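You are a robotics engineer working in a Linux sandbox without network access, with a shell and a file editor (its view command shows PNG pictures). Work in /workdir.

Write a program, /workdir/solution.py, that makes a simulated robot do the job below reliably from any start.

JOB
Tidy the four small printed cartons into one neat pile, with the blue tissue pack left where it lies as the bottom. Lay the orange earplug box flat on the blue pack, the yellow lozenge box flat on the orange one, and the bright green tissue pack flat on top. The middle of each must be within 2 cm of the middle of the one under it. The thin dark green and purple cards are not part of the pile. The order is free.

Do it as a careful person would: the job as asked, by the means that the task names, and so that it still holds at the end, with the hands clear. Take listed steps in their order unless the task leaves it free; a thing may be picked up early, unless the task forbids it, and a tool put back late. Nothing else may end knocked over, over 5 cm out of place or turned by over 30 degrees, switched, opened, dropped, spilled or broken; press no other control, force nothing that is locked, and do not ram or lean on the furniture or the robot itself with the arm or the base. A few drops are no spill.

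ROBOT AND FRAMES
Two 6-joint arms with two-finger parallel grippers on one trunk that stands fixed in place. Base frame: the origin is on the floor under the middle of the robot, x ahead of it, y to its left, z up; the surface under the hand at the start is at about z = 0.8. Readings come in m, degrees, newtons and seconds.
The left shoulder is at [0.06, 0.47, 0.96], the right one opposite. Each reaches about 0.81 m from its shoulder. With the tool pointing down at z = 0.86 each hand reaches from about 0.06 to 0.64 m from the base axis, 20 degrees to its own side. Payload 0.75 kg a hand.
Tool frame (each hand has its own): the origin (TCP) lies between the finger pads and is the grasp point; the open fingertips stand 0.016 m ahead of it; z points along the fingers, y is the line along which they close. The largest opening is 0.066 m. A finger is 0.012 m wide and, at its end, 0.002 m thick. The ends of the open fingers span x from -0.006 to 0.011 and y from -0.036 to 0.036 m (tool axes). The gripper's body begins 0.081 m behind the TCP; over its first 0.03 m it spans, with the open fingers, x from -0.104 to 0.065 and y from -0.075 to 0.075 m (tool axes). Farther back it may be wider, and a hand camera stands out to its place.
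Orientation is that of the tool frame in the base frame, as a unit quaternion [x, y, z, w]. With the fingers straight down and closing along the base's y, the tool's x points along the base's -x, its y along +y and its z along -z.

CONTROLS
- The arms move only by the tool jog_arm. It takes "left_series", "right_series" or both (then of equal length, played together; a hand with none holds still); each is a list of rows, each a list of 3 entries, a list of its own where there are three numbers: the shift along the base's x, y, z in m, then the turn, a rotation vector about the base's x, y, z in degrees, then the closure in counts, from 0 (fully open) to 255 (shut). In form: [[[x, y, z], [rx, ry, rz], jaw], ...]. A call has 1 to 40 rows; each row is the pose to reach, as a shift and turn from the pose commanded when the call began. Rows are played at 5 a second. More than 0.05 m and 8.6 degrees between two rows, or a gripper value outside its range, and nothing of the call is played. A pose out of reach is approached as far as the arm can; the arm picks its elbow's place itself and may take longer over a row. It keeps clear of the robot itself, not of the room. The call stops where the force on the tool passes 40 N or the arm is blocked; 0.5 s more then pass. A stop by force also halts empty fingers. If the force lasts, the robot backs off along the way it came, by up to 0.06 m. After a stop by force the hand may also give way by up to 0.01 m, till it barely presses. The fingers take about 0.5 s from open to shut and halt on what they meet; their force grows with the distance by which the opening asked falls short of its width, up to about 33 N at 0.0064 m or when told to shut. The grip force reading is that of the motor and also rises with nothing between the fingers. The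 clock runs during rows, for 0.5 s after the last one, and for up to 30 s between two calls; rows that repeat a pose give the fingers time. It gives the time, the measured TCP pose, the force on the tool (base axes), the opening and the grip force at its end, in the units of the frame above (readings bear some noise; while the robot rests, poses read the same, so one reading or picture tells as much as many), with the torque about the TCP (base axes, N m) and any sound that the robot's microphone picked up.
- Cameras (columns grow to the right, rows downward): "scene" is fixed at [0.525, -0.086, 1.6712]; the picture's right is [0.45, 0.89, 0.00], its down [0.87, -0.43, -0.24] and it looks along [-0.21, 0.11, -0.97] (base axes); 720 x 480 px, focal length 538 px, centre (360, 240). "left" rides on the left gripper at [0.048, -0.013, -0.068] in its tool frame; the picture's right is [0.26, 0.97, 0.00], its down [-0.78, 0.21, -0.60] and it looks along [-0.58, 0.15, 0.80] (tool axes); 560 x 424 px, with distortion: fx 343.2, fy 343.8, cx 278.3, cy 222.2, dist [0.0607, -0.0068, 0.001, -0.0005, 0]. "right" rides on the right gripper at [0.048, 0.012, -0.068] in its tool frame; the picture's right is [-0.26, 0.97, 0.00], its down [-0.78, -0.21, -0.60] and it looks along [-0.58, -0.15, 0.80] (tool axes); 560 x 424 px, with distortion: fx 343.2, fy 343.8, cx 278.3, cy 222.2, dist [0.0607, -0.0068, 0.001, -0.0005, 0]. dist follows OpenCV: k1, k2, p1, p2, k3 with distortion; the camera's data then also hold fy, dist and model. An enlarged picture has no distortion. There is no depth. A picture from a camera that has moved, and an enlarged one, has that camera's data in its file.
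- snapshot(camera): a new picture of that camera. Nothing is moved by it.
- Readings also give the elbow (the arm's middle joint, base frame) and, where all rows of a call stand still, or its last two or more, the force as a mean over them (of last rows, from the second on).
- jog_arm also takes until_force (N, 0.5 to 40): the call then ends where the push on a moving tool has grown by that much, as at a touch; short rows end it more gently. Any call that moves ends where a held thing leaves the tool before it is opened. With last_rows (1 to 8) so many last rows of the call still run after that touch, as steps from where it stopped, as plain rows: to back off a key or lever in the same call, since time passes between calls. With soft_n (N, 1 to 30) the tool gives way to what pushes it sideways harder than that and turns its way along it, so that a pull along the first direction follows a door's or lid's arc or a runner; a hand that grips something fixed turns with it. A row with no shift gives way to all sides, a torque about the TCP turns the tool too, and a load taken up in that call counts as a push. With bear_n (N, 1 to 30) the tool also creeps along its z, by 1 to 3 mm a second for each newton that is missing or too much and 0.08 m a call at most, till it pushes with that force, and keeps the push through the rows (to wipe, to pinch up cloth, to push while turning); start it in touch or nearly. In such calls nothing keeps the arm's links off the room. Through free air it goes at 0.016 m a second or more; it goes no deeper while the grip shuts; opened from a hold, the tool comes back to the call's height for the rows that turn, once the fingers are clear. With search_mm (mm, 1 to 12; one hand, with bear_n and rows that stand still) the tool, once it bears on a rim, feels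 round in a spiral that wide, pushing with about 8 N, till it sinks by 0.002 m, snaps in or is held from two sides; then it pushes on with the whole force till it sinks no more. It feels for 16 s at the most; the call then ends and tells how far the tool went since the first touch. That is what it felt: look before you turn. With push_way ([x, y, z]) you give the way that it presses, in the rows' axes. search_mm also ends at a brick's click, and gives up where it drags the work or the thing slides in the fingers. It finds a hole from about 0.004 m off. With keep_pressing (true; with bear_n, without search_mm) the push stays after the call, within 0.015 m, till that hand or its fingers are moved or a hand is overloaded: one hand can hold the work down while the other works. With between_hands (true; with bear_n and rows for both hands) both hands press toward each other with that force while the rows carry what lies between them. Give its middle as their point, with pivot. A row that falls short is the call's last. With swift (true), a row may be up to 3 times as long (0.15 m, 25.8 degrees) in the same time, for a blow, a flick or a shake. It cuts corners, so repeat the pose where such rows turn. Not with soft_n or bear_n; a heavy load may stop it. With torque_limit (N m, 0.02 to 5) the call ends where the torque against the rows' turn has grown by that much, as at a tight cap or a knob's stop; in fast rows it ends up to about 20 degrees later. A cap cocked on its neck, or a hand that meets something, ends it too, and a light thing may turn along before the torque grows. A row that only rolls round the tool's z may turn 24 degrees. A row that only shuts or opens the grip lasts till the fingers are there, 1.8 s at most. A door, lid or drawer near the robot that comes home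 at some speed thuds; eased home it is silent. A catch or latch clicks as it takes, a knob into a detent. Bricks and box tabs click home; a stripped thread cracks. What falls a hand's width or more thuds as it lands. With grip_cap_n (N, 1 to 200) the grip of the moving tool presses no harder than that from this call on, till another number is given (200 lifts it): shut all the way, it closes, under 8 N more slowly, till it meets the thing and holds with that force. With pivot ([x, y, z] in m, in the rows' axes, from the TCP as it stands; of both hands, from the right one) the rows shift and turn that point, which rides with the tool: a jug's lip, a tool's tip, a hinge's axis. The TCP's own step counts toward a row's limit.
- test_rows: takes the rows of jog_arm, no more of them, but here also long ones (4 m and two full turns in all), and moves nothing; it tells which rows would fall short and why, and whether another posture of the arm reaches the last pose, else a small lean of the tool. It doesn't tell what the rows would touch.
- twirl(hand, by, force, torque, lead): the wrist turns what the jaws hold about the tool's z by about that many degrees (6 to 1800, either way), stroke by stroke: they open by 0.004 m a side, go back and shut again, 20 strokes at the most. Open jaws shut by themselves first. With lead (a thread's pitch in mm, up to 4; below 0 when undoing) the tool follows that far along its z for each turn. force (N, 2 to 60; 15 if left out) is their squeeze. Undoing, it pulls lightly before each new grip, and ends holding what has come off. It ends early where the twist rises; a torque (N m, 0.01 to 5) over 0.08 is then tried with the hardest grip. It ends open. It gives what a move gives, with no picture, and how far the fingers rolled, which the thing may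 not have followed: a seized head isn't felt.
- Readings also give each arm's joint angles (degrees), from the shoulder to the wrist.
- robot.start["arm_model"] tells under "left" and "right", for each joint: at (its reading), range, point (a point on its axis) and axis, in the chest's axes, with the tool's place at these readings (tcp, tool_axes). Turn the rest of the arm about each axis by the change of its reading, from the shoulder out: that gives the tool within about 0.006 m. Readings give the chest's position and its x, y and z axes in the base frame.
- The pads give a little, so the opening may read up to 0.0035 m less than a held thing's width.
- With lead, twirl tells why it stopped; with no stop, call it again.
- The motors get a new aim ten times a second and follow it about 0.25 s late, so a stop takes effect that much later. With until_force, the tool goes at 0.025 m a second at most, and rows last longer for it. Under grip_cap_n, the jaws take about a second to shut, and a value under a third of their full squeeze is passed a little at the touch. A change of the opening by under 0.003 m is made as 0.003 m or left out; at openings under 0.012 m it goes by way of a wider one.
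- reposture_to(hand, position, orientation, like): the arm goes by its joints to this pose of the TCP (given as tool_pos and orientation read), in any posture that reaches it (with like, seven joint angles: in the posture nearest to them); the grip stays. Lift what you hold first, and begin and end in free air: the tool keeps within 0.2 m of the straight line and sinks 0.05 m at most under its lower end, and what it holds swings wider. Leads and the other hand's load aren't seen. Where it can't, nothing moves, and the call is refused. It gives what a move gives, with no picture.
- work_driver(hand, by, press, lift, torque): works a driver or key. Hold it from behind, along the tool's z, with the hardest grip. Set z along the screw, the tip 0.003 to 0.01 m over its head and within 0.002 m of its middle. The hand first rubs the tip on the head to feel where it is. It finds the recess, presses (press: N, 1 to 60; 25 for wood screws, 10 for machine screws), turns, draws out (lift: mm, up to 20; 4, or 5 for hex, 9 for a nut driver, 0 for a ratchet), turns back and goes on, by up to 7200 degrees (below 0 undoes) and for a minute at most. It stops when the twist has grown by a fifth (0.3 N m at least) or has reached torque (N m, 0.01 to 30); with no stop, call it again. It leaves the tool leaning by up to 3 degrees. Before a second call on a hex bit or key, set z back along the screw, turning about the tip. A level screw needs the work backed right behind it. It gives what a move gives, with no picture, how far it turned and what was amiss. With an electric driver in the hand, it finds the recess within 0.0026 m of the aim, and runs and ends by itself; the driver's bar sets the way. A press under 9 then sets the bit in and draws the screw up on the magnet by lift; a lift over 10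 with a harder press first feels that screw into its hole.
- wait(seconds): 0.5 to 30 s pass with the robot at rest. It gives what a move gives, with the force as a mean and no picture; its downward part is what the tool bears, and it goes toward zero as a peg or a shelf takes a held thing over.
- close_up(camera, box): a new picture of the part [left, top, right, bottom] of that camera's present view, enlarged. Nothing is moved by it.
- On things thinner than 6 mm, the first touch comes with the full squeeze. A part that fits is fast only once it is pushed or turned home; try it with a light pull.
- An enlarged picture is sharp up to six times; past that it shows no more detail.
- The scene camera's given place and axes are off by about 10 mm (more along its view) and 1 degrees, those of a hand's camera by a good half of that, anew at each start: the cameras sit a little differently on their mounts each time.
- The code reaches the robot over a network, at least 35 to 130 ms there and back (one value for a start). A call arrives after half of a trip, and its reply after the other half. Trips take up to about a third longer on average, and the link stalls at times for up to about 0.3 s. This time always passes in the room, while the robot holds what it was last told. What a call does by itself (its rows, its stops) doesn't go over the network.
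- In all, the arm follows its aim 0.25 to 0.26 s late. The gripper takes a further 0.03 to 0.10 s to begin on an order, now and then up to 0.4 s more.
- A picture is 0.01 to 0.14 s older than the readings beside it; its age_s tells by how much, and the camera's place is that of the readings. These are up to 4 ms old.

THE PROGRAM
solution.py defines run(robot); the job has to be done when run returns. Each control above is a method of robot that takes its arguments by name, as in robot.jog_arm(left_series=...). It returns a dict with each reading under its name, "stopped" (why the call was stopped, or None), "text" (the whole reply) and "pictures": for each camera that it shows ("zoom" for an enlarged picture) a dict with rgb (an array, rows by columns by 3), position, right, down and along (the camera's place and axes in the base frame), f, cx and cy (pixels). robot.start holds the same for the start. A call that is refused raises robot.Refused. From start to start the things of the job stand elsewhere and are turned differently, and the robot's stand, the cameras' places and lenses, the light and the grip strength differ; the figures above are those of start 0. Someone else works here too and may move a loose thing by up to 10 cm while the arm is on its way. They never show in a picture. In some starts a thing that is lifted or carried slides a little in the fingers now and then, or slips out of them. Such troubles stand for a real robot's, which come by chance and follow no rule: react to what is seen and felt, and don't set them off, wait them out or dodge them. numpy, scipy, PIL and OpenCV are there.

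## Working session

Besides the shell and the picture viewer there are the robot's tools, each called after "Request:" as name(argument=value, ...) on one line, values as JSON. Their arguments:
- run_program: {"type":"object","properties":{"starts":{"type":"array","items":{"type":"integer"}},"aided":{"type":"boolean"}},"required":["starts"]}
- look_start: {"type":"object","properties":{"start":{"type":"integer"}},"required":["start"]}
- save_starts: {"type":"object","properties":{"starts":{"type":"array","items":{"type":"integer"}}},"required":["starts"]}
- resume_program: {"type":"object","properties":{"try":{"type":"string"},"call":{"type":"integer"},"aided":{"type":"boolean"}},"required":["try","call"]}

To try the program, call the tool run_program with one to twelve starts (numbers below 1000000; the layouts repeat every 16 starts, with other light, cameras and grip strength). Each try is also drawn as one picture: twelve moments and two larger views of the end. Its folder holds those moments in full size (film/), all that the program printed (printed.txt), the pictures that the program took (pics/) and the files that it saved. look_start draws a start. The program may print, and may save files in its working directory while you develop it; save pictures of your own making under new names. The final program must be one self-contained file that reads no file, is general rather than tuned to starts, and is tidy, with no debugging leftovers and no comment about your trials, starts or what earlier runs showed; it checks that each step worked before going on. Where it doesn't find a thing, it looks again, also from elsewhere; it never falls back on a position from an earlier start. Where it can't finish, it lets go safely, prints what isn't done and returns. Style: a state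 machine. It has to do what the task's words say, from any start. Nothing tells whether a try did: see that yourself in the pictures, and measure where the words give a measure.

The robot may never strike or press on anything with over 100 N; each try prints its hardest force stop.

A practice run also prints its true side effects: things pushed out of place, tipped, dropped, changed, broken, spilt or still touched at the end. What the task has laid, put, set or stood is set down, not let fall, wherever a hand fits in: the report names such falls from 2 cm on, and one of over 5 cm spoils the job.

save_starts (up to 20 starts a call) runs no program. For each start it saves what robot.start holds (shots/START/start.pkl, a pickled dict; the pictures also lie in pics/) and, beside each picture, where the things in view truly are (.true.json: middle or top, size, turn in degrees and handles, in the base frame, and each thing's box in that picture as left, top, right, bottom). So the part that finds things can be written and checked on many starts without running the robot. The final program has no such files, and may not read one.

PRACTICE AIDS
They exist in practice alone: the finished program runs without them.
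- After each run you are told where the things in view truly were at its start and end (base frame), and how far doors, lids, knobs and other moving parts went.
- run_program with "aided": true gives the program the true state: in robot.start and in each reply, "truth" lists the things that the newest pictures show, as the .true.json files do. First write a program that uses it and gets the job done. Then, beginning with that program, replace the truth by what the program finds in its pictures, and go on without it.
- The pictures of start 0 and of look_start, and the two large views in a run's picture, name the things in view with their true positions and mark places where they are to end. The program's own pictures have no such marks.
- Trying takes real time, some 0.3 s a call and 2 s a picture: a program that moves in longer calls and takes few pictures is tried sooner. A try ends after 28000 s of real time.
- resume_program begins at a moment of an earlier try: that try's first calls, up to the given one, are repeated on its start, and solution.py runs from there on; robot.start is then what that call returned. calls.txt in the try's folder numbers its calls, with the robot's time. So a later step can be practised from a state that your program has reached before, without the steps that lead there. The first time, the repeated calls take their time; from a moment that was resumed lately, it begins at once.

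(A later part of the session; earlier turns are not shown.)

```bash
cd /workdir && ls -la . src my && wc -l src/*.py && cat my/build.sh my/dev.py
```

```text
.:
total 96
drwxr-xr-x  8 agent agent  4096 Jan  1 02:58 .
drwxr-xr-x 22 root  root   4096 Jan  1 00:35 ..
drwxr-xr-x  3 agent agent  4096 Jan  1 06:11 my
drwxr-xr-x  2 agent agent  4096 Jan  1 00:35 pics
drwxr-xr-x 20 agent agent  4096 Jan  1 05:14 runs
drwxr-xr-x 58 agent agent  4096 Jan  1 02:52 shots
-rw-r--r--  1 agent agent 63397 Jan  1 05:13 solution.py
drwxr-xr-x  2 agent agent  4096 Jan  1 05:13 src
drwxr-xr-x  3 agent agent  4096 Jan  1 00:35 start0

my:
total 9472
drwxr-xr-x 3 agent agent    4096 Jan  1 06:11 .
drwxr-xr-x 8 agent agent    4096 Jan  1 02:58 ..
-rw-r--r-- 1 agent agent   18198 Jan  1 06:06 a.png
-rw-r--r-- 1 agent agent    2256 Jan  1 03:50 an.py
-rw-r--r-- 1 agent agent 1695187 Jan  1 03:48 b.png
-rwxr-xr-x 1 agent agent     273 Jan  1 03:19 build.sh
-rw-r--r-- 1 agent agent    2125 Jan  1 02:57 colors.py
-rw-r--r-- 1 agent agent    2782 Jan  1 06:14 dev.py
-rw-r--r-- 1 agent agent     338 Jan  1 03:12 dev_park.py
-rw-r--r-- 1 agent agent    9637 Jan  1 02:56 finger.pkl
-rw-r--r-- 1 agent agent    4218 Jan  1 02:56 fingerfit.py
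-rw-r--r-- 1 agent agent     529 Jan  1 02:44 kin.py
-rw-r--r-- 1 agent agent    1109 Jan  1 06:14 lib.py
-rw-r--r-- 1 agent agent   18725 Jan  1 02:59 mounts.pkl
-rw-r--r-- 1 agent agent     326 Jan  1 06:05 multi.py
-rw-r--r-- 1 agent agent     607 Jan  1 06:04 q.py
-rw-r--r-- 1 agent agent     686 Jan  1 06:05 q2.py
-rw-r--r-- 1 agent agent 1869895 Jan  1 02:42 scenes0.png
-rw-r--r-- 1 agent agent 1938125 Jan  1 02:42 scenes1.png
-rw-r--r-- 1 agent agent 2059311 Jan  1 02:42 scenes2.png
-rw-r--r-- 1 agent agent 1953305 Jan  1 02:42 scenes3.png
drwxr-xr-x 2 agent agent    4096 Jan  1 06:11 src_v1
-rw-r--r-- 1 agent agent     657 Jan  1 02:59 t2.py
-rw-r--r-- 1 agent agent     887 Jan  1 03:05 t_close.py
-rw-r--r-- 1 agent agent     775 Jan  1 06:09 t_depth.py
-rw-r--r-- 1 agent agent    1036 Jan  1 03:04 t_fric.py
-rw-r--r-- 1 agent agent     996 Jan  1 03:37 t_fric2.py
-rw-r--r-- 1 agent agent    1831 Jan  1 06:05 t_fric3.py
-rw-r--r-- 1 agent agent    1944 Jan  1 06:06 t_fric4.py
-rw-r--r-- 1 agent agent    2106 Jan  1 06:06 t_fric5.py
-rw-r--r-- 1 agent agent    1025 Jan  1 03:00 t_hand.py
-rw-r--r-- 1 agent agent     790 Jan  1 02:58 t_mount.py
-rw-r--r-- 1 agent agent    2244 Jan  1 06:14 t_plan.py
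-rw-r--r-- 1 agent agent    2452 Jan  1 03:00 t_room.py
-rw-r--r-- 1 agent agent     463 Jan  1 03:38 t_room2.py
-rw-r--r-- 1 agent agent    1279 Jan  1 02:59 t_scene.py
-rw-r--r-- 1 agent agent    1524 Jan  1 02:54 tools.py

src:
total 88
drwxr-xr-x 2 agent agent  4096 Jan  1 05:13 .
drwxr-xr-x 8 agent agent  4096 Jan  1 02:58 ..
-rw-r--r-- 1 agent agent  2775 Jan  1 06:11 a_head.py
-rw-r--r-- 1 agent agent 11801 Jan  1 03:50 b_vision.py
-rw-r--r-- 1 agent agent 10092 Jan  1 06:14 c_find.py
-rw-r--r-- 1 agent agent  5809 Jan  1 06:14 d_room.py
-rw-r--r-- 1 agent agent  3089 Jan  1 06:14 d_scene.py
-rw-r--r-- 1 agent agent  7374 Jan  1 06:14 e_arm.py
-rw-r--r-- 1 agent agent 14584 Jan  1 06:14 f_plan.py
-rw-r--r-- 1 agent agent 14807 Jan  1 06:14 g_job.py
   88 src/a_head.py
  216 src/b_vision.py
  190 src/c_find.py
  113 src/d_room.py
   59 src/d_scene.py
  155 src/e_arm.py
  246 src/f_plan.py
  331 src/g_job.py
 1398 total
#!/bin/bash
# build.sh [dev [extra.py]]
cd /workdir; cat src/[a-z]_*.py > solution.py
if [ "$1" = dev ]; then cat my/dev.py >> solution.py; [ -n "$2" ] && cat my/$2 >> solution.py; fi
python -c "import ast;ast.parse(open('/workdir/solution.py').read())"; wc -l solution.py


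# ---------------- development harness (not part of the final program)
import pickle, time, traceback
LOG=[]; NOW={}
def _rec(kind,**k): LOG.append(dict(kind=kind,t=NOW.get('t'),n=NOW.get('n'),state=NOW.get('state'),**k))
class _Spy:
    def __init__(s,robot): s._r=robot; s.start=robot.start; s.Refused=robot.Refused; NOW['n']=0
    def __getattr__(s,name):
        f=getattr(s._r,name)
        def call(**k):
            NOW['n']+=1; r=f(**k); NOW['t']=r.get('t',NOW.get('t'))
            if 'left_wrist_force' in r: NOW['F']={h:np.array(r[h+'_wrist_force']) for h in HANDS}
            if 'truth' in r: NOW['truth']=r['truth']
            _rec('call',name=name,args=k,reply={a:b for a,b in r.items() if a not in('pictures','text','truth')},
                 truth=[t for t in r.get('truth',[]) if t.get('size',[0,0,0])[2]==.025 or 'pack' in t['name'] or 'box' in t['name']],
                 pics={c:dict(p,rgb=cv2.imencode('.png',p['rgb'])[1]) for c,p in r.get('pictures',{}).items()})
            return r
        return call
def _wrap(cls,name,after):
    f=getattr(cls,name)
    def g(self,*a,**k):
        out=f(self,*a,**k); after(self,out,*a,**k); return out
    setattr(cls,name,g)
_wrap(CartonFit,'__init__',lambda s,out,view,name,*a,**k:setattr(s,'_name',name))
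def _sv(s): return None if s is None else dict(pose=s.pose,support=s.support,seen=s.seen,printed=s.printed,fill=s.fill,cover=s.cover)
_wrap(CartonFit,'near',lambda s,out,prior,spread:_rec('near',prior=prior,spread=spread,cam=s.view.pose,name=s._name,faces=[(n,f.points,f.inward,f.rim,f.change) for n,f in s.faces],**_sv(out)))
_wrap(CartonFit,'at_rest',lambda s,out,pose,things:_rec('rest',prior=pose,cam=s.view.pose,name=s._name,**_sv(out)))
_wrap(SceneCamera,'survey',lambda s,out,wide,earlier,handled,room:_rec('survey',cartons=dict(out[0]),earlier=dict(earlier),handled=handled,room=room and dict(room.__dict__),corr=s.correction.copy()))
_wrap(Hand,'look',lambda s,out:_rec('look',hand=s.name,tool=s.pose,mount=s.mount,ms=s.mount_support,width=s.width))
_wrap(Hand,'follow',lambda s,out,path:_rec('follow',hand=s.name,goal=path[-1],pose=s.pose,force=NOW.get('F',{}).get(s.name),rows=len(path)))
def _state(name):
    f=getattr(Job,name)
    def g(self):
        NOW['state']=name
        try: return f(self)
        finally:
            m=self.move
            _rec('state',cartons=dict(self.cartons),in_hand=self.in_hand,source=self.source,target=self.target,corr=self.scene.correction.copy(),
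                 room=self.room and dict(self.room.__dict__),move=m and dict(m.__dict__,hand=m.hand.name))
    setattr(Job,name,g)
for _s in State:
    if _s is not State.END: _state(_s.name.lower())
#HOOK
def run(robot):
    try: Job(_Spy(robot)).run()
    finally: pickle.dump(LOG,open('log.pkl','wb'))
```

```bash
cd /workdir && cat src/a_*.py src/b_*.py
```

```text
"""Piles the orange, yellow and green cartons on the blue tissue pack."""

import itertools
from dataclasses import dataclass, fields
from enum import Enum, auto

import cv2
import numpy as np
from scipy.spatial.transform import Rotation

PILE = ("blue", "orange", "yellow", "green")
HANDS = ("left", "right")
TABLE = 0.8
HALF = np.array([0.0425, 0.026, 0.0125])  # half a carton's length, width and thickness
THICKNESS = 2 * HALF[2]
OPENING = 0.066
UP = np.array([0.0, 0.0, 1.0])
SIGNS = np.array(list(itertools.product((-1, 1), repeat=3)), float)

# Corners of one finger in the tool frame; y counts from the edge of the opening.
FINGER = np.array([
    [0.0009, -0.0007, 0.016], [0.0106, -0.0007, 0.016], [0.0009, 0.0013, 0.016], [0.0106, 0.0013, 0.016],
    [-0.0207, 0.0052, -0.0452], [0.027, 0.0052, -0.0452], [-0.0207, 0.0271, -0.0452], [0.0232, 0.0271, -0.0452]])


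# ---------------------------------------------------------------- geometry

def frame(position=(0, 0, 0), axes=np.eye(3)):
    pose = np.eye(4)
    pose[:3, :3], pose[:3, 3] = axes, position
    return pose


def turn(axis, degrees):
    return Rotation.from_euler(axis, degrees, degrees=True).as_matrix()


def apply(pose, points):
    return points @ np.swapaxes(pose[..., :3, :3], -1, -2) + (pose[..., None, :3, 3] if pose.ndim > 2 else pose[:3, 3])


def nudged(pose, steps):
    """The pose shifted (m) and turned about its own origin (degrees), for one step or many."""
    steps = np.asarray(steps, float)
    out = np.broadcast_to(pose, steps.shape[:-1] + (4, 4)).copy()
    out[..., :3, :3] = Rotation.from_rotvec(steps[..., 3:], degrees=True).as_matrix() @ pose[:3, :3]
    out[..., :3, 3] += steps[..., :3]
    return out


def shifted(pose, shift):
    return frame(pose[:3, 3] + shift, pose[:3, :3])


def step_between(start, end):
    """The shift and turn that nudge one pose into another, for one pair or many."""
    turns = Rotation.from_matrix(end[..., :3, :3] @ np.swapaxes(start[..., :3, :3], -1, -2))
    return np.concatenate([end[..., :3, 3] - start[..., :3, 3], turns.as_rotvec(degrees=True)], axis=-1)


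def heading(pose):
    return np.degrees(np.arctan2(pose[1, 0], pose[0, 0]))


def tilt(pose):
    return np.degrees(np.arccos(min(1.0, abs(pose[2, 2]))))


def apart(one, other):
    return np.linalg.norm(one[:2, 3] - other[:2, 3])


def twist(one, other):
    """The angle between the long sides of two cartons."""
    return abs((heading(one) - heading(other) + 90) % 180 - 90)


def lying(x, y, yaw, level=0):
    return frame((x, y, TABLE + HALF[2] + level * THICKNESS), turn("z", yaw))


def finger_corners(side, width):
    return (FINGER + (0, width / 2, 0)) * (1, side, 1)


def ramp(values, low, high):
    return np.clip((values - low) / (high - low), 0, 1)


# ---------------------------------------------------------------- pictures

WOOD_CHROMA = np.array([0.246, 0.387])  # log red over green, log yellow over blue
HUES = {"orange": (60, 13), "yellow": (88, 13), "green": (160, 35), "blue": (-118, 24)}  # middle, half width
FAINT, TINT = 0.2, 0.12  # the contrast at which an edge counts half, and the weight of a colour that ends there


class View:
    """A picture without distortion, its colours relative to the table's wood, and its camera."""

    def __init__(self, picture):
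        self.f, self.centre = picture["f"], np.array([picture["cx"], picture["cy"]], float)
        self.pose = frame(picture["position"], np.column_stack([picture[k] for k in ("right", "down", "along")]))
        rgb = picture["rgb"].astype(np.float32)
        self.hidden = np.zeros(rgb.shape[:2], bool)
        if "dist" in picture:
            ideal = np.array([[self.f, 0, self.centre[0]], [0, self.f, self.centre[1]], [0, 0, 1]])
            real = ideal.copy()
            real[1, 1] = picture["fy"]
            maps = cv2.initUndistortRectifyMap(real, np.array(picture["dist"], float), None, ideal,
                                               rgb.shape[1::-1], cv2.CV_32FC1)
            self.hidden = cv2.remap(np.ones(rgb.shape[:2], np.float32), *maps, cv2.INTER_LINEAR) < 0.99
            rgb = cv2.remap(rgb, *maps, cv2.INTER_LINEAR, borderMode=cv2.BORDER_REPLICATE)
        self.rgb = rgb
        red, green, blue = cv2.split(np.log(cv2.GaussianBlur(rgb, (0, 0), 0.8) + 15))
        light, a, b = (red + green + blue) / 3, red - green, (red + green) / 2 - blue
        wood = (abs(a - WOOD_CHROMA[0]) < 0.1) & (abs(b - WOOD_CHROMA[1]) < 0.13)
        if wood.mean() > 0.05:
            a = a - np.clip(np.median(a[wood]) - WOOD_CHROMA[0], -0.06, 0.06)
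            b = b - np.clip(np.median(b[wood]) - WOOD_CHROMA[1], -0.07, 0.07)
            self.light = light - np.percentile(light[wood], 70)
        else:
            self.light = light - np.median(light)
        self.features = np.dstack([0.6 * light, a, b]).astype(np.float32)
        self.chroma, self.hue = np.hypot(a, b), np.degrees(np.arctan2(b, a))

    @property
    def eye(self):
        return self.pose[:3, 3]

    def project(self, points):
        local = (points - self.eye) @ self.pose[:3, :3]
        return local[..., :2] / np.maximum(local[..., 2:], 0.003) * self.f + self.centre

    def on_level(self, pixels, height):
        """Where the rays through these pixels meet a level plane."""
        rays = np.c_[(pixels - self.centre) / self.f, np.ones(len(pixels))] @ self.pose[:3, :3].T
        return self.eye + rays * ((height - self.eye[2]) / np.minimum(rays[:, 2], -1e-3))[:, None]

    def silhouette(self, points):
        mask = np.zeros(self.hidden.shape, np.uint8)
        cv2.fillConvexPoly(mask, cv2.convexHull(np.clip(self.project(points), -9000, 9000).round().astype(np.int32)), 1)
        return mask > 0

    def hue_near(self, middle, reach):
        return ramp(abs((self.hue - middle + 180) % 360 - 180), reach + 4, reach - 4)

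    def colour(self, name):
        """How surely each pixel has this carton's colour, from 0 to 1."""
        if name == "orange":
            strength = ramp(self.chroma + 0.7 * np.clip(self.light, 0, 0.45), 0.62, 0.74)
        else:
            strength = ramp(self.chroma, *{"yellow": (0.22, 0.38), "green": (0.08, 0.2), "blue": (0.14, 0.28)}[name])
        return strength * self.hue_near(*HUES[name])

    def likeness(self, name):
        """1 for the carton's colour, 0 for white print and -1 for everything else."""
        own = self.colour(name)
        white = ramp(self.light, 0.25, 0.45) * ramp(self.chroma, 0.4, 0.25)
        return own - (1 - own) * (1 - white)

    def grey(self):
        """The pixels with the dull, dark colour of the robot."""
        return (self.chroma < 0.16) & (self.light < -0.25)


@dataclass
class Outline:
    """Points on a solid's edges, in its own frame."""

    points: np.ndarray  # each with a second point a little farther along the edge
    inward: np.ndarray  # a point on the inner side of each
    rim: np.ndarray  # whether the edge is seen against the background
    change: np.ndarray = None  # for an edge in the print, the way in which the colour changes across it

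    def __post_init__(self):
        if self.change is None:
            self.change = np.zeros((len(self.rim), 3))
        self.printed = self.change.any(1)
        self.weight = np.where(self.rim, 1.0, 0.5)

    @staticmethod
    def join(parts):
        return Outline(*(np.concatenate([getattr(part, field.name) for part in parts]) for field in fields(Outline)))


class OutlineFit:
    """Lays a solid's outline on the edges of a picture, helped by a map of the solid's colour."""

    def __init__(self, view, likeness, hidden):
        self.view = view
        self.layers = np.dstack([view.features, likeness]).astype(np.float32)
        self.layers[hidden] = np.nan

    def outline(self, pose):
        raise NotImplementedError

    def _read(self, pixels):
        flat = pixels.reshape(len(pixels), -1, 2).astype(np.float32)
        values = cv2.remap(self.layers, flat[..., 0], flat[..., 1], cv2.INTER_LINEAR,
                           borderMode=cv2.BORDER_CONSTANT, borderValue=(np.nan,) * 4)
        return values.reshape(pixels.shape[:-1] + (4,))

    def _support(self, outline, pixels, normals, gap):
        """How much the picture looks like the solid's edges at these pixels; NaN where it can't be seen."""
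        change = (self._read(pixels - gap * normals) - self._read(pixels + gap * normals))[..., :3]
        contrast = np.linalg.norm(change, axis=-1)
        tint = (self._read(pixels - (gap + 1) * normals) - self._read(pixels + (gap + 1) * normals))[..., 3]
        return (np.where(outline.printed, (change * outline.change).sum(-1), contrast) / (contrast + FAINT)
                + TINT * outline.rim * tint)

    def _trace(self, outline, poses):
        """The pixels of the outline's points, and its outward normals there."""
        pixels = self.view.project(apply(poses, outline.points[:, 0]))
        along = self.view.project(apply(poses, outline.points[:, 1])) - pixels
        normals = along[..., ::-1] * (1, -1) / (np.linalg.norm(along, axis=-1, keepdims=True) + 1e-9)
        outward = pixels - self.view.project(apply(poses, outline.inward))
        return pixels, normals * np.sign((normals * outward).sum(-1, keepdims=True))

    def rate(self, pose, steps, gap):
        """The mean support of the outline for each of these nudges of the pose; unseen points get a middling one."""
        outline = self.outline(pose)
        support = self._support(outline, *self._trace(outline, nudged(pose, steps)), gap)
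        return np.where(np.isnan(support), np.where(outline.printed, 0.2, 0.45), support) @ outline.weight / outline.weight.sum()

    def refine(self, pose, prior, spread, reach):
        """Draws the outline onto the edges within reach (pixels), holding the pose near the prior."""
        probes = np.diag([1e-4] * 3 + [0.1] * 3)
        for window in np.r_[np.geomspace(reach, 1.5, 7), 1.5, 1.5]:
            outline = self.outline(pose)
            pixels, normals = self._trace(outline, pose)
            offsets = np.linspace(-2.5, 2.5, 21)[:, None] * window
            support = np.mean([self._support(outline, pixels + offsets[..., None] * normals + slide * normals[:, ::-1] * (1, -1),
                                             normals, max(1.2, 0.3 * window)) for slide in (-2, 0, 2)], axis=0)
            seen = ~np.isnan(support[7:14]).any(0)
            support = np.nan_to_num(support)
            belief = np.exp(12 * support - 0.5 * (offsets / window) ** 2)
            belief /= belief.sum(0)
            found = (belief * offsets).sum(0)
            variance = (belief * (offsets - found) ** 2).sum(0) + 0.3
            weight = seen * ramp((belief * support).sum(0), 0.15, 0.6) / (variance + found ** 2 / 2) * outline.weight
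            moved = self.view.project(apply(nudged(pose, probes), outline.points[:, 0])) - pixels
            slopes = (moved * normals).sum(-1).T / probes.diagonal() * spread
            normal = slopes.T @ (slopes * weight[:, None]) + 4 * np.eye(6)
            pull = slopes.T @ (weight * found) + 4 * step_between(pose, prior) / spread
            pose = nudged(pose, np.linalg.solve(normal, pull) * spread)
        return pose

    def quality(self, pose):
        """The mean support of the rim where it is seen, the share of it that is seen, and the print's mean support."""
        outline = self.outline(pose)
        support = self._support(outline, *self._trace(outline, pose), 1.5)
        rim, printed = (support[part & ~np.isnan(support)] for part in (outline.rim, outline.printed))
        return rim.sum() / max(len(rim), 1), len(rim) / outline.rim.sum(), printed.sum() / max(len(printed), 20)

    def search(self, prior, spread, gap, tries=4):
        """The best fit from many nudges of the prior."""
        random = np.random.default_rng(0)
        steps = np.vstack([np.zeros(6), random.normal(size=(1500, 6)) * spread * (1, 1, 1, 0.6, 0.6, 1)])
        steps = steps[np.argsort(-self.rate(prior, steps, gap))[:40]]
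        for scale in (0.35, 0.15):
            steps = np.vstack([steps, np.repeat(steps, 20, axis=0) + random.normal(size=(800, 6)) * spread * scale])
            rating = self.rate(prior, steps, gap * (0.4 + scale)).reshape(-1)
            families = np.c_[rating[:40], rating[40:].reshape(40, 20)]
            best = families.argmax(1)
            pick = np.where(best == 0, np.arange(40), 40 + 20 * np.arange(40) + best - 1)
            steps = steps[pick[np.argsort(-families.max(1))]]
        fits = [self.refine(nudged(prior, step), prior, spread, gap * 0.7) for step in np.r_[steps[:tries], np.zeros((1, 6))]]
        return max(fits, key=lambda fit: self.rate(fit, np.zeros((1, 6)), 1.5)[0]
                   - 0.003 * ((step_between(prior, fit) / spread) ** 2).sum())


def edge_points(start, end, count):
    """Points along an edge, each with a second one just beyond it."""
    shares = (np.arange(count) + 0.7) / (count + 0.4)
    return start + np.stack([shares, shares + 0.01], axis=1)[..., None] * (end - start)


class FingersFit(OutlineFit):
    """The open fingers, in a view whose camera is given in the tool frame; poses turn about that camera."""

    def __init__(self, view):
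        super().__init__(view, 2 * ramp(view.chroma, 0.3, 0.15) * ramp(view.light, 0.1, -0.25) - 1, view.hidden)

    def outline(self, pose):
        points, inward = [], []
        for side in (-1, 1):
            ends = finger_corners(side, OPENING) - self.view.eye
            hull = cv2.convexHull(self.view.project(apply(pose, ends)).astype(np.float32), returnPoints=False)[:, 0]
            for first, second in zip(hull, np.roll(hull, -1)):
                first, second = sorted((first, second))
                if second >= 4 > first:
                    points.append(edge_points(ends[first], ends[first] + 0.6 * (ends[second] - ends[first]), 12))
                elif second < 4 and (second - first) != 2:
                    points.append(edge_points(ends[first], ends[second], 6))
            inward += [ends.mean(0)] * (sum(map(len, points)) - len(inward))
        return Outline(np.vstack(points), np.array(inward), np.ones(len(inward), bool))


def find_mount(view, tool):
    """The camera's true pose in the tool frame, from where it sees the open fingers, and the fit's support."""
    view.pose = np.linalg.inv(tool) @ view.pose
    fit, nominal = FingersFit(view), frame(view.eye)
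    pose = fit.search(nominal, np.array([0.006, 0.005, 0.007, 0.6, 0.6, 0.6]), 10)
    return nominal @ np.linalg.inv(pose) @ view.pose, fit.quality(pose)[0]
```

```bash
cd /workdir && cat src/c_*.py
```

```text
# ---------------------------------------------------------------- finding things

FLAT = 6.0  # degrees of tilt up to which a carton counts as lying flat
TUMBLES = ([np.eye(3), turn("x", 90), turn("y", 90)]  # flat, on a long side, on an end, and leaning
           + [turn(axis, side * lean) for axis in "xy" for side in (-1, 1) for lean in (22, 40, 60)])
GRID = np.array(list(itertools.product(*(np.linspace(-half, half, round(half / 0.002)) for half in HALF))))
SKIN = GRID[(abs(GRID) == HALF).any(1)]  # points all over a carton's faces


@dataclass
class Sighting:
    pose: np.ndarray
    support: float  # how well the outline lies on edges
    seen: float  # the share of the outline that is in sight
    printed: float  # how well the carton's print, where it is known, lies on the picture
    fill: float  # how well the carton's colour fills the outline
    cover: float  # the share of that colour nearby that lies within the outline

    @property
    def merit(self):
        return self.support * min(1.0, 0.6 + self.seen / 2) + self.printed + 0.4 * self.fill + 0.6 * self.cover

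    @property
    def match(self):
        return self.support + self.printed if self.seen > 0.25 and self.cover > 0.75 else 0.0

    @property
    def sound(self):
        """Whether outline and colour alone make it sure."""
        return self.seen > 0.4 and self.cover > 0.8 and self.support > 0.55 and self.fill > 0.12


def corners(pose, grow=0.0):
    return apply(pose, SIGNS * (HALF + grow))


def height_of(pose):
    """How far the carton's middle lies above its lowest corner."""
    return abs(pose[2, :3]) @ HALF


def level_of(pose):
    """How many cartons lie beneath this one."""
    return round((pose[2, 3] - height_of(pose) - TABLE) / THICKNESS)


def overlap(one, other):
    """Whether the ground plans of two cartons share more than a sliver."""
    plans = [cv2.convexHull((corners(pose, -0.002)[:, :2] * 1000).astype(np.float32)) for pose in (one, other)]
    return cv2.intersectConvexConvex(*plans)[0] > 20


def come_to_rest(pose, things):
    """The nearest pose in which a carton at this place would lie still on the table and these level boxes."""
    along = np.cross(pose[:3, :3].T[abs(pose[2, :3]).argmin()], UP)
    axes = np.array([along, np.cross(along, UP)]) / np.linalg.norm(along)
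    tips = np.array(list(itertools.product(range(-3, 4), repeat=2))) @ axes
    for degrees in (3, 3, 3, 1, 0.3):
        poses = nudged(pose, np.c_[0 * tips, degrees * tips])
        points = apply(poses, SKIN)
        ground = np.full(points.shape[:-1], TABLE)
        for thing, half in things:
            over = (abs(apply(np.linalg.inv(thing), points)[..., :2]) < half[:2] - 0.003).all(-1)
            ground[over] = np.maximum(ground[over], thing[2, 3] + half[2])
        poses[:, 2, 3] += (ground - points[..., 2]).max(1)
        pose = poses[poses[:, 2, 3].argmin()]
    return pose


def face_up(pose):
    return pose if pose[2, 2] >= 0 else pose @ frame(axes=turn("x", 180))


def read_print(view, pose):
    """The edges in the print on those faces of a carton that the view shows well, as one outline for each."""
    cell, faces = 0.0005, []
    for axis, side in itertools.product(range(3), (-1, 1)):
        normal, (first, second) = side * np.eye(3)[axis], np.delete(np.eye(3), axis, 0)
        sight = apply(np.linalg.inv(pose), view.eye) - normal * HALF
        if sight @ normal < 0.3 * np.linalg.norm(sight):
            continue
        u, v = np.meshgrid(*(np.arange(0.001 - HALF @ way, HALF @ way - 0.001, cell) for way in (first, second)))
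        points = normal * HALF + u[..., None] * first + v[..., None] * second
        pixels = view.project(apply(pose, points)).astype(np.float32)
        face = cv2.remap(np.where(view.hidden[..., None], np.nan, view.features), pixels[..., 0], pixels[..., 1],
                         cv2.INTER_LINEAR, borderMode=cv2.BORDER_CONSTANT, borderValue=(np.nan,) * 3)
        slopes = np.nan_to_num(np.stack(np.gradient(cv2.GaussianBlur(face, (7, 7), 1.4), axis=(1, 0)), axis=2))
        ways, strengths, changes = np.linalg.svd(slopes, full_matrices=False)
        strength = np.pad((strengths[..., 0] - strengths[..., 1])[3:-3, 3:-3], 3)
        peaks = (strength == cv2.dilate(strength, np.ones((7, 7)))) & (strength > 0.012)
        across = ways[peaks][:, :, 0] @ (first, second) * cell
        if peaks.any():
            faces.append((normal, Outline(np.stack([points[peaks], points[peaks] + np.cross(normal, across)], axis=1),
                                          points[peaks] + across, np.zeros(peaks.sum(), bool), changes[peaks][:, 0])))
    return faces


class CartonFit(OutlineFit):
    def __init__(self, view, name, covered=(), faces=()):
        """covered lists the corners of solids that stand before the carton; faces is its print, where known."""
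        self.faces = faces
        self.likeness, self.own = view.likeness(name), view.colour(name) > 0.5
        self.hidden = view.hidden | (cv2.morphologyEx(view.grey().astype(np.uint8), cv2.MORPH_OPEN, np.ones((7, 7))) > 0)
        for solid in covered:
            self.hidden |= cv2.dilate(view.silhouette(solid).astype(np.uint8), np.ones((5, 5))) > 0
        super().__init__(view, self.likeness, self.hidden)

    def outline(self, pose):
        eye = (self.view.eye - pose[:3, 3]) @ pose[:3, :3]
        points, rim = [], []
        for axis, count in enumerate((14, 10, 4)):
            for corner in SIGNS[SIGNS[:, axis] < 0]:
                facing = np.delete(corner * eye > HALF, axis).sum()
                if facing:
                    points.append(edge_points(corner * HALF, corner * HALF + 2 * HALF * np.eye(3)[axis], count))
                    rim += [facing == 1] * count
        prints = [face for normal, face in self.faces if (eye - normal * HALF) @ normal > 0.2 * np.linalg.norm(eye)]
        return Outline.join([Outline(np.vstack(points), np.zeros((len(rim), 3)), np.array(rim))] + prints)

    def judge(self, pose):
        inside = self.view.silhouette(corners(pose)) & ~self.hidden
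        within = (self.view.silhouette(corners(pose, 0.002)) & self.own & ~self.hidden).sum()
        nearby = (self.view.silhouette(corners(pose, 0.015)) & self.own & ~self.hidden).sum()
        fill = self.likeness[inside].mean() if inside.any() else -1.0
        trifle = (0.012 * self.pixels_per_metre(pose)) ** 2
        return Sighting(pose, *self.quality(pose), fill, (within + trifle) / (nearby + trifle))

    def pixels_per_metre(self, pose):
        return self.view.f / np.linalg.norm(pose[:3, 3] - self.view.eye)

    def near(self, prior, spread):
        """The carton's pose where it is known to within spread (three shifts, three turns)."""
        spread = np.array(spread, float)
        gap = np.clip(0.003 * self.pixels_per_metre(prior), 2, 10)
        return self.judge(self.search(prior, spread, gap))

    def patches(self, height):
        """The places, at this height, of the carton-sized patches of its colour, the largest first."""
        mask = cv2.morphologyEx((self.own & ~self.hidden).astype(np.uint8), cv2.MORPH_CLOSE, np.ones((5, 5)))
        mask = cv2.morphologyEx(mask, cv2.MORPH_OPEN, np.ones((3, 3)))
        _, _, stats, middles = cv2.connectedComponentsWithStats(mask)
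        places = self.view.on_level(middles[1:], height)
        areas = stats[1:, cv2.CC_STAT_AREA] * (np.linalg.norm(places - self.view.eye, axis=1) / self.view.f) ** 2
        return [places[k] for k in np.argsort(-areas) if 0.0003 < areas[k] < 0.009]

    def around(self, place, floor, rest):
        """The best pose near a place for a carton that is tipped in this way, on a floor of this height."""
        span = np.arange(-0.024, 0.025, 0.004)
        steps = np.array([(x, y, 0, 0, 0, 0) for x in span for y in span])
        middle = floor + height_of(frame(axes=rest))
        place = self.view.on_level(self.view.project(place)[None], middle + 0.005)[0]
        gap = max(2.0, 0.0035 * self.pixels_per_metre(frame(place)))
        starts = []
        for yaw in range(0, 180, 10):
            pose = frame((*place[:2], middle), turn("z", yaw) @ rest)
            rating = self.rate(pose, steps, gap)
            starts.append((rating.max(), nudged(pose, steps[rating.argmax()])))
        starts.sort(key=lambda entry: -entry[0])
        spread = np.array([0.02, 0.02, 0.002, 0.1, 0.1, 20])
        return max((self.judge(self.refine(pose, pose, spread, gap)) for _, pose in starts[:3]), key=lambda s: s.merit)

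    def at_rest(self, pose, things):
        """The best fit near a pose among those in which the carton would lie still."""
        gap = max(2.0, 0.002 * self.pixels_per_metre(pose))
        for _ in range(3):
            rested = come_to_rest(pose, things)
            rested[:3, 3] = self.view.on_level(self.view.project(pose[:3, 3])[None], rested[2, 3])[0]
            loose = 1.5 if FLAT < tilt(rested) < 90 - FLAT else 0.02
            pose = self.refine(rested, rested, np.array([0.004, 0.004, 0.001 * loose, loose, loose, 3]), gap)
        return self.judge(face_up(pose))


def locate(view, closer, name, level, things, allowed):
    """The pose and print of a carton that lies in plain view, or None. closer gives a better view of a place."""
    fit, floor = CartonFit(view, name), TABLE + level * THICKNESS
    places = [place for place in fit.patches(floor + THICKNESS) if allowed(place)][:4]
    guesses = sorted((fit.around(place, floor, np.eye(3)) for place in places), key=lambda guess: -guess.merit)
    for guess in guesses[:2]:
        place = guess.pose[:3, 3]
        fit = CartonFit(closer(place), name)
        best = fit.at_rest(guess.pose, things)
        if tilt(best.pose) > FLAT or not best.sound or best.support < 0.72:
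            options = [fit.around(place, TABLE, rest) for rest in TUMBLES]
            best = max([best, options[0]] + [fit.at_rest(option.pose, things) for option in options],
                       key=lambda option: option.merit)
        if best.sound:
            return best.pose, read_print(fit.view, best.pose)
    return None
```

```bash
cd /workdir && cat src/d_*.py src/e_*.py
```

```text
# ---------------------------------------------------------------- the room

GAME_HEIGHT, DESK_HEIGHT, CLUTTER_HEIGHT = 0.43, 0.09, 0.028  # the arcade game, its key desk, the calculator
TABLE_DEPTH, GAME_DEPTH, DESK_DEPTH = 0.42, 0.27, 0.37  # how far their fronts stand from the wall


def box(low, high, pose=np.eye(4)):
    """An obstacle as its pose and half sizes."""
    low, high = np.array(low, float), np.array(high, float)
    return pose @ frame((low + high) / 2), (high - low) / 2


def gaps(points, obstacles):
    """The distance from each point to the nearest obstacle, negative within one."""
    least = np.full(points.shape[:-1], np.inf)
    for pose, half in obstacles:
        x, y, z = (abs(points @ axis - axis @ pose[:3, 3]) - size for axis, size in zip(pose[:3, :3].T, half))
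        outside = np.sqrt(np.maximum(x, 0) ** 2 + np.maximum(y, 0) ** 2 + np.maximum(z, 0) ** 2)
        least = np.minimum(least, outside + np.minimum(np.maximum(np.maximum(x, y), z), 0))
    return least


PLATFORM = box((-0.4, -1, 0), (0.2, 1, TABLE + 0.04))  # the plate that carries the arms


def overhead(view, layer, x, y, height):
    """A picture layer as it lies on a level plane; NaN where the camera doesn't see."""
    pixels = view.project(np.stack([x, y, np.full_like(x, height)], axis=-1)).astype(np.float32)
    return cv2.remap(layer.astype(np.float32), pixels[..., 0], pixels[..., 1], cv2.INTER_LINEAR,
                     borderMode=cv2.BORDER_CONSTANT, borderValue=np.nan)


def find_table(view):
    """A frame on the table's back edge, x toward the wall, from whichever of its long edges are in sight."""
    wood = np.minimum(view.chroma, 0.4) * view.hue_near(57, 20)
    cell, kernel = 0.002, np.r_[np.ones(6), 0, -np.ones(6)][None] / 6
    depth, across = np.meshgrid(np.arange(0.1, 0.85, cell), np.arange(-0.25, 0.4, 0.005))
    span, edges = round(TABLE_DEPTH / cell), []
    for yaw in np.arange(-4, 4.1, 0.5):
        x = depth - across * np.tan(np.radians(yaw))
        back, front = (np.nan_to_num(cv2.filter2D(overhead(view, layer, x, across, TABLE), -1, kernel)).mean(0)
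                       for layer in (wood, wood * ramp(view.light, -1.0, -0.3)))
        rating = back[span:] - 0.3 * front[:-span]
        edges.append((rating.max(), yaw, depth[0, span + rating.argmax()]))
    _, yaw, back = max(edges)
    return frame((back, 0, TABLE), turn("z", yaw))


def game_boxes(edge, side):
    return [box((-GAME_DEPTH, side - 0.3, 0), (0, side, GAME_HEIGHT), edge),
            box((-DESK_DEPTH, side - 0.3, 0), (0, side, DESK_HEIGHT), edge)]


def find_game(view, edge, cartons):
    """The y, in the edge's frame, of the arcade game's inner side. Unseen, it is taken to stand just out of sight."""
    gold, navy = view.hue_near(80, 9) * (view.chroma > 0.7), view.hue_near(-99, 14) * (view.chroma > 0.25)
    mask = (gold > 0.5) | (navy > 0.5)
    for pose in cartons:
        mask &= ~view.silhouette(corners(pose, 0.005))
    mask = cv2.morphologyEx(mask.astype(np.uint8), cv2.MORPH_OPEN, np.ones((4, 4)))
    _, labels, stats, _ = cv2.connectedComponentsWithStats(mask)
    rows, columns = np.nonzero(mask & (stats[labels, cv2.CC_STAT_AREA] > 150))
    pixels = np.c_[columns, rows].astype(float)
    foot, top = (apply(np.linalg.inv(edge), view.on_level(pixels, TABLE + rise)) for rise in (0, GAME_HEIGHT))
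    side = np.minimum(foot[:, 1], top[:, 1])[(foot[:, 0] < -0.03) & (foot[:, 1] < -0.1)]
    if len(side) > 150:
        return np.sort(side)[-15]
    side = min([-0.15] + [pose[1, 3] - 0.1 for pose in cartons])
    while side > -0.5 and any(view.silhouette(apply(pose, SIGNS * half)).sum() > 600 for pose, half in game_boxes(edge, side)):
        side -= 0.01
    return side


def find_calculator(view, edge, cartons):
    """The calculator as an obstacle: a large pale thing on the table, full of dark print."""
    cell = 0.003
    x, y = np.meshgrid(np.arange(0.012 - TABLE_DEPTH, -0.02, cell), np.arange(-0.3, 0.7, cell))
    places = apply(edge, np.stack([x, y, 0 * x], axis=-1))
    pale = (view.chroma < 0.3) & (view.light > 0.1) & ((view.hue > 68) | (view.chroma < 0.08))
    for pose in cartons:
        pale &= ~view.silhouette(corners(pose, 0.004))
    pale, light = (overhead(view, layer, places[..., 0], places[..., 1], TABLE + 0.022) for layer in (pale, view.light))
    mask = cv2.morphologyEx((pale > 0.5).astype(np.uint8), cv2.MORPH_CLOSE, np.ones((3, 3)))
    outlines = cv2.findContours(cv2.morphologyEx(mask, cv2.MORPH_OPEN, np.ones((2, 2))),
                                cv2.RETR_EXTERNAL, cv2.CHAIN_APPROX_SIMPLE)[0]
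    found = []
    for hull in map(cv2.convexHull, outlines):
        inside = cv2.fillConvexPoly(np.zeros_like(mask), hull, 1) > 0
        if inside.sum() * cell ** 2 > 0.003 and (light[inside] < 0).mean() > 0.05:
            middle, size, yaw = cv2.minAreaRect(hull)
            pose = edge @ frame((x[0, 0] + middle[0] * cell, y[0, 0] + middle[1] * cell, 0), turn("z", yaw))
            half = np.array(size) * cell / 2 + 0.002
            found.append(box((*-half, 0), (*half, CLUTTER_HEIGHT), pose))
    return found


class Room:
    """The table, the wall behind it and the things on it that are no part of the job."""

    def __init__(self, view, cartons):
        self.edge = find_table(view)
        self.tall = [box((0.004, -2, -1), (1, 2, 2), self.edge)] + game_boxes(self.edge, find_game(view, self.edge, cartons))
        self.low = find_calculator(view, self.edge, cartons)

    def within(self, place, margin):
        x = apply(np.linalg.inv(self.edge), place)[..., 0]
        return (x > margin - TABLE_DEPTH) & (x < -margin)

    def allows(self, place):
        """Whether a carton could be lying at this place."""
        return self.within(place, -0.02) and gaps(place, self.tall) > 0.005


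# ---------------------------------------------------------------- the fixed camera

def ahead(place):
    """Whether a place lies roughly before the robot."""
    return 0.1 < place[0] < 0.8 and abs(place[1]) < 0.65


class SceneCamera:
    def __init__(self, robot):
        self.robot = robot
        self.correction = np.zeros(3)  # from the camera's given place to its true one

    def _view(self, picture):
        view = View(picture)
        view.pose = shifted(view.pose, self.correction)
        return view

    def wide(self):
        return self._view(self.robot.snapshot(camera="scene")["pictures"]["scene"])

    def close(self, wide, place):
        """An enlarged view of this place."""
        size = np.array(wide.hidden.shape[::-1])
        half = np.array([1.5, 1.0]) * 0.075 * wide.f / np.linalg.norm(place - wide.eye)
        middle = np.clip(wide.project(place), half, size - half)
        part = np.r_[middle - half, middle + half].round().astype(int).tolist()
        return self._view(self.robot.close_up(camera="scene", box=part)["pictures"]["zoom"])

    def _buried(self, wide, name, old, above):
        """The pose of a carton under others: the old one, unless its colour shows elsewhere."""
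        fit = CartonFit(self.close(wide, old[:3, 3]), name, [corners(pose) for pose in above])
        return old if fit.judge(old).cover > 0.75 else fit.near(old, (0.016, 0.016, 0.001, 0.1, 0.1, 15)).pose

    def survey(self, wide, earlier, handled, room):
        """The cartons' poses and the prints of the uncovered ones, from the top down, given where they lay before."""
        levels = {name: level_of(earlier[name]) if name in earlier else 0 for name in PILE}
        cartons, prints = {}, {}
        for name in sorted(PILE, key=lambda name: (name != handled, -levels[name])):
            above = [pose for pose in cartons.values() if name in earlier and pose[2, 3] > earlier[name][2, 3] + 0.006
                     and overlap(pose, earlier[name])]
            if above:
                cartons[name] = self._buried(wide, name, earlier[name], above)
                continue
            things = [(pose, HALF) for other, pose in {**earlier, **cartons}.items() if other != name and tilt(pose) < FLAT
                      and (other not in cartons or level_of(pose) <= levels[name])]
            found = locate(wide, lambda place: self.close(wide, place), name, levels[name],
                           things + (room.low if room else []), room.allows if room else ahead)
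            if found:
                cartons[name], prints[name] = found
        return cartons, prints

    def has_moved(self, name, pose, room):
        """Whether a carton plainly lies at another place nearby."""
        fit = CartonFit(self.wide(), name)
        sightings = [fit.around(place, pose[2, 3] - HALF[2], np.eye(3)) for place in fit.patches(pose[2, 3] + HALF[2])
                     if room.allows(place) and 0.02 < apart(frame(place), pose) < 0.15]
        return any(seen.sound and seen.support > 0.7 and apart(seen.pose, pose) > 0.02 for seen in sightings)


# ---------------------------------------------------------------- the arms

DOWN = np.diag([-1.0, 1.0, -1.0])  # the tool's axes with the fingers straight down
UPPER_ARM, FOREARM, WRIST_TO_TCP = np.hypot(0.06, 0.3), 0.3, 0.2
LONGEST_ROW = 0.048, 8.2
SAG = np.array([[0, 1.15, 0, 0, 0, 0], [0, 0.68, 0.42, 0, 0, 0]])  # degrees, with upper arm and forearm held level
SLACK = np.array([0.15, 0.4, 0.32, 0.1, 0.2, 0.12])  # degrees by which friction makes an unloaded joint trail its aim


class Trouble(Exception):
    """A step didn't work out; the job goes on from a fresh look."""


def tool_axes(yaw, pitch):
    """The tool's axes; at a positive pitch the fingers point ahead along the yaw."""
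    return turn("z", yaw) @ turn("y", -pitch) @ DOWN


def frames(positions, axes):
    poses = np.tile(np.eye(4), (len(axes), 1, 1))
    poses[:, :3, :3], poses[:, :3, 3] = axes, positions
    return poses


def line(start, end, stride):
    """Evenly spaced tool poses from start to end."""
    step = step_between(start, end)
    count = int(effort(step, stride)) + 1
    return nudged(start, np.arange(1, count + 1)[:, None] / count * step)


def effort(steps, stride, swing=6.0):
    """How many rows each step takes, if a row shifts by stride or turns by swing."""
    return np.maximum(np.linalg.norm(steps[..., :3], axis=-1) / stride, np.linalg.norm(steps[..., 3:], axis=-1) / swing)


def forearms(joints):
    return Rotation.from_euler("ZY", np.c_[joints[:, 0], joints[:, 1] + joints[:, 2]], degrees=True)


class Arm:
    """The geometry of one arm. Its joints are the waist, the leans of upper arm and forearm, and the wrist's three."""

    def __init__(self, shoulder):
        self.shoulder = shoulder

    def wrists(self, poses):
        return poses[:, :3, 3] - WRIST_TO_TCP * poses[:, :3, 2]

    def arm_joints(self, wrists):
        """The first three joints' angles that bring the wrist to these places."""
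        x, y, z = (wrists - self.shoulder).T
        reach = np.clip(np.sqrt(x * x + y * y + z * z), 0.05, UPPER_ARM + FOREARM - 1e-4)
        lean = np.arctan2(np.hypot(x, y), z) - np.arccos(
            (UPPER_ARM ** 2 + reach ** 2 - FOREARM ** 2) / (2 * UPPER_ARM * reach))
        bend = np.arccos((reach ** 2 - UPPER_ARM ** 2 - FOREARM ** 2) / (2 * UPPER_ARM * FOREARM))
        return np.degrees(np.c_[np.arctan2(y, x), lean, bend])

    def joints(self, poses):
        arm = self.arm_joints(self.wrists(poses))
        wrist = forearms(arm).inv().as_matrix() @ poses[:, :3, :3]
        return np.c_[arm, np.degrees(np.c_[np.arctan2(wrist[:, 1, 2], wrist[:, 0, 2]), np.arccos(np.clip(wrist[:, 2, 2], -1, 1)),
                                           np.arctan2(wrist[:, 2, 1], -wrist[:, 2, 0])])]

    def within_reach(self, pose):
        """The pose, leaned toward the shoulder by as much as it takes to reach it."""
        axis = np.cross(pose[:3, 2], pose[:3, 3] - self.shoulder)
        poses = nudged(pose, np.arange(0, 12.1, 0.5)[:, None] * np.r_[0, 0, 0, axis / np.linalg.norm(axis)])
        reached = np.linalg.norm(self.wrists(poses) - self.shoulder, axis=1) < UPPER_ARM + FOREARM - 0.007
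        return poses[reached.argmax() if reached.any() else -1]

    def elbows(self, joints):
        return self.shoulder + Rotation.from_euler("ZY", joints[:, :2], degrees=True).apply(UPPER_ARM * UP)

    def poses(self, joints):
        forearm = forearms(joints)
        tool = forearm * Rotation.from_euler("ZYZ", joints[:, 3:], degrees=True)
        return frames(self.elbows(joints) + forearm.apply(FOREARM * UP) + tool.apply(WRIST_TO_TCP * UP), tool.as_matrix())

    def aims(self, joints, drags):
        """The poses to command so that the soft joints, moving in these ways, stand at these angles."""
        sag = np.sin(np.radians(np.cumsum(joints[:, 1:3], axis=1))) @ SAG
        return self.poses(joints - sag + drags * (SLACK + 0.45 * abs(sag)))


class Hand(Arm):
    """One arm with its gripper and camera."""

    def __init__(self, robot, name):
        start = robot.start
        super().__init__(np.array(start["chest position"]) + start["arm_model"][name]["point"][1])
        self.robot, self.name, self.side = robot, name, np.sign(self.shoulder[1])
        self.park = frame((0.0, 0.26 * self.side, TABLE + 0.15), tool_axes(-105 * self.side, 0))
        self.jaw = 0
        self.drag = np.zeros(6)  # the way in which each joint last moved, from -1 to 1
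        self.mount, self.mount_support = None, 0.0
        self._note(start)

    def _note(self, reading):
        self.pose = frame(reading[f"{self.name}_tool_pos"], Rotation.from_quat(reading[f"{self.name}_orientation"]).as_matrix())
        self.width = reading[f"{self.name}_grip_width"]

    def _play(self, steps, **options):
        rows = []
        for last, step in zip(np.r_[np.zeros((1, 6)), steps], steps):
            rows += list(np.linspace(last, step, int(effort(step - last, *LONGEST_ROW)) + 2)[1:])
        series = [[row[:3].tolist(), row[3:].tolist(), self.jaw] for row in rows]
        reading = self.robot.jog_arm(**{f"{self.name}_series": series}, **options)
        self._note(reading)
        if reading["stopped"]:
            raise Trouble(f"the {self.name} arm was stopped: {reading['stopped']}")

    def follow(self, path):
        """Moves through closely spaced poses, a few at a time, so that errors don't add up."""
        for part in np.array_split(path, (len(path) + 9) // 10):
            joints, drags = self.joints(np.r_[self.pose[None], part]), [self.drag]
            for change in np.diff(joints, axis=0):
                drags.append(np.clip(drags[-1] + change / 0.12, -1, 1))
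            self.drag, aims = drags[-1], self.aims(joints, np.array(drags))
            self._play(step_between(aims[0], np.r_[aims[1:], aims[-1:]]))

    def go(self, goal, stride=0.028):
        self.follow(line(self.pose, goal, stride))

    def settle(self, goal, stride=0.028, within=0.002, tries=4):
        """Goes to a pose nearby and corrects what the soft joints leave over."""
        for _ in range(tries):
            error = step_between(self.pose, goal)
            if abs(error[:3]).max() < within and np.linalg.norm(error[3:]) < 1.0:
                return
            self.go(goal, stride)

    def set_jaw(self, jaw, **options):
        self.jaw = jaw
        self._play(np.zeros((3, 6)), **options)

    def look(self):
        """A view from the hand's camera; the open fingers in it tell how the camera sits on its mount."""
        picture = self.robot.snapshot(camera=self.name)["pictures"][self.name]
        if self.mount is None or (self.jaw == 0 and self.mount_support < 0.88):
            mount, support = find_mount(View(picture), self.pose)
            if self.mount is None or support > self.mount_support:
                self.mount, self.mount_support = mount, support
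        view = View(picture)
        view.pose = self.pose @ self.mount
        for side in (-1, 1):
            view.hidden |= view.silhouette(apply(self.pose, finger_corners(side, self.width)))
        return view

    def draw_back(self):
        """From the starting pose straight back from the table, and on to the parking place."""
        x, y, z = self.pose[:3, 3]
        self.go(frame((min(x, 0.19), self.side * np.clip(self.side * y, 0.15, 0.24), max(z, TABLE + 0.2)), self.pose[:3, :3]))
        self.go(self.park)
```

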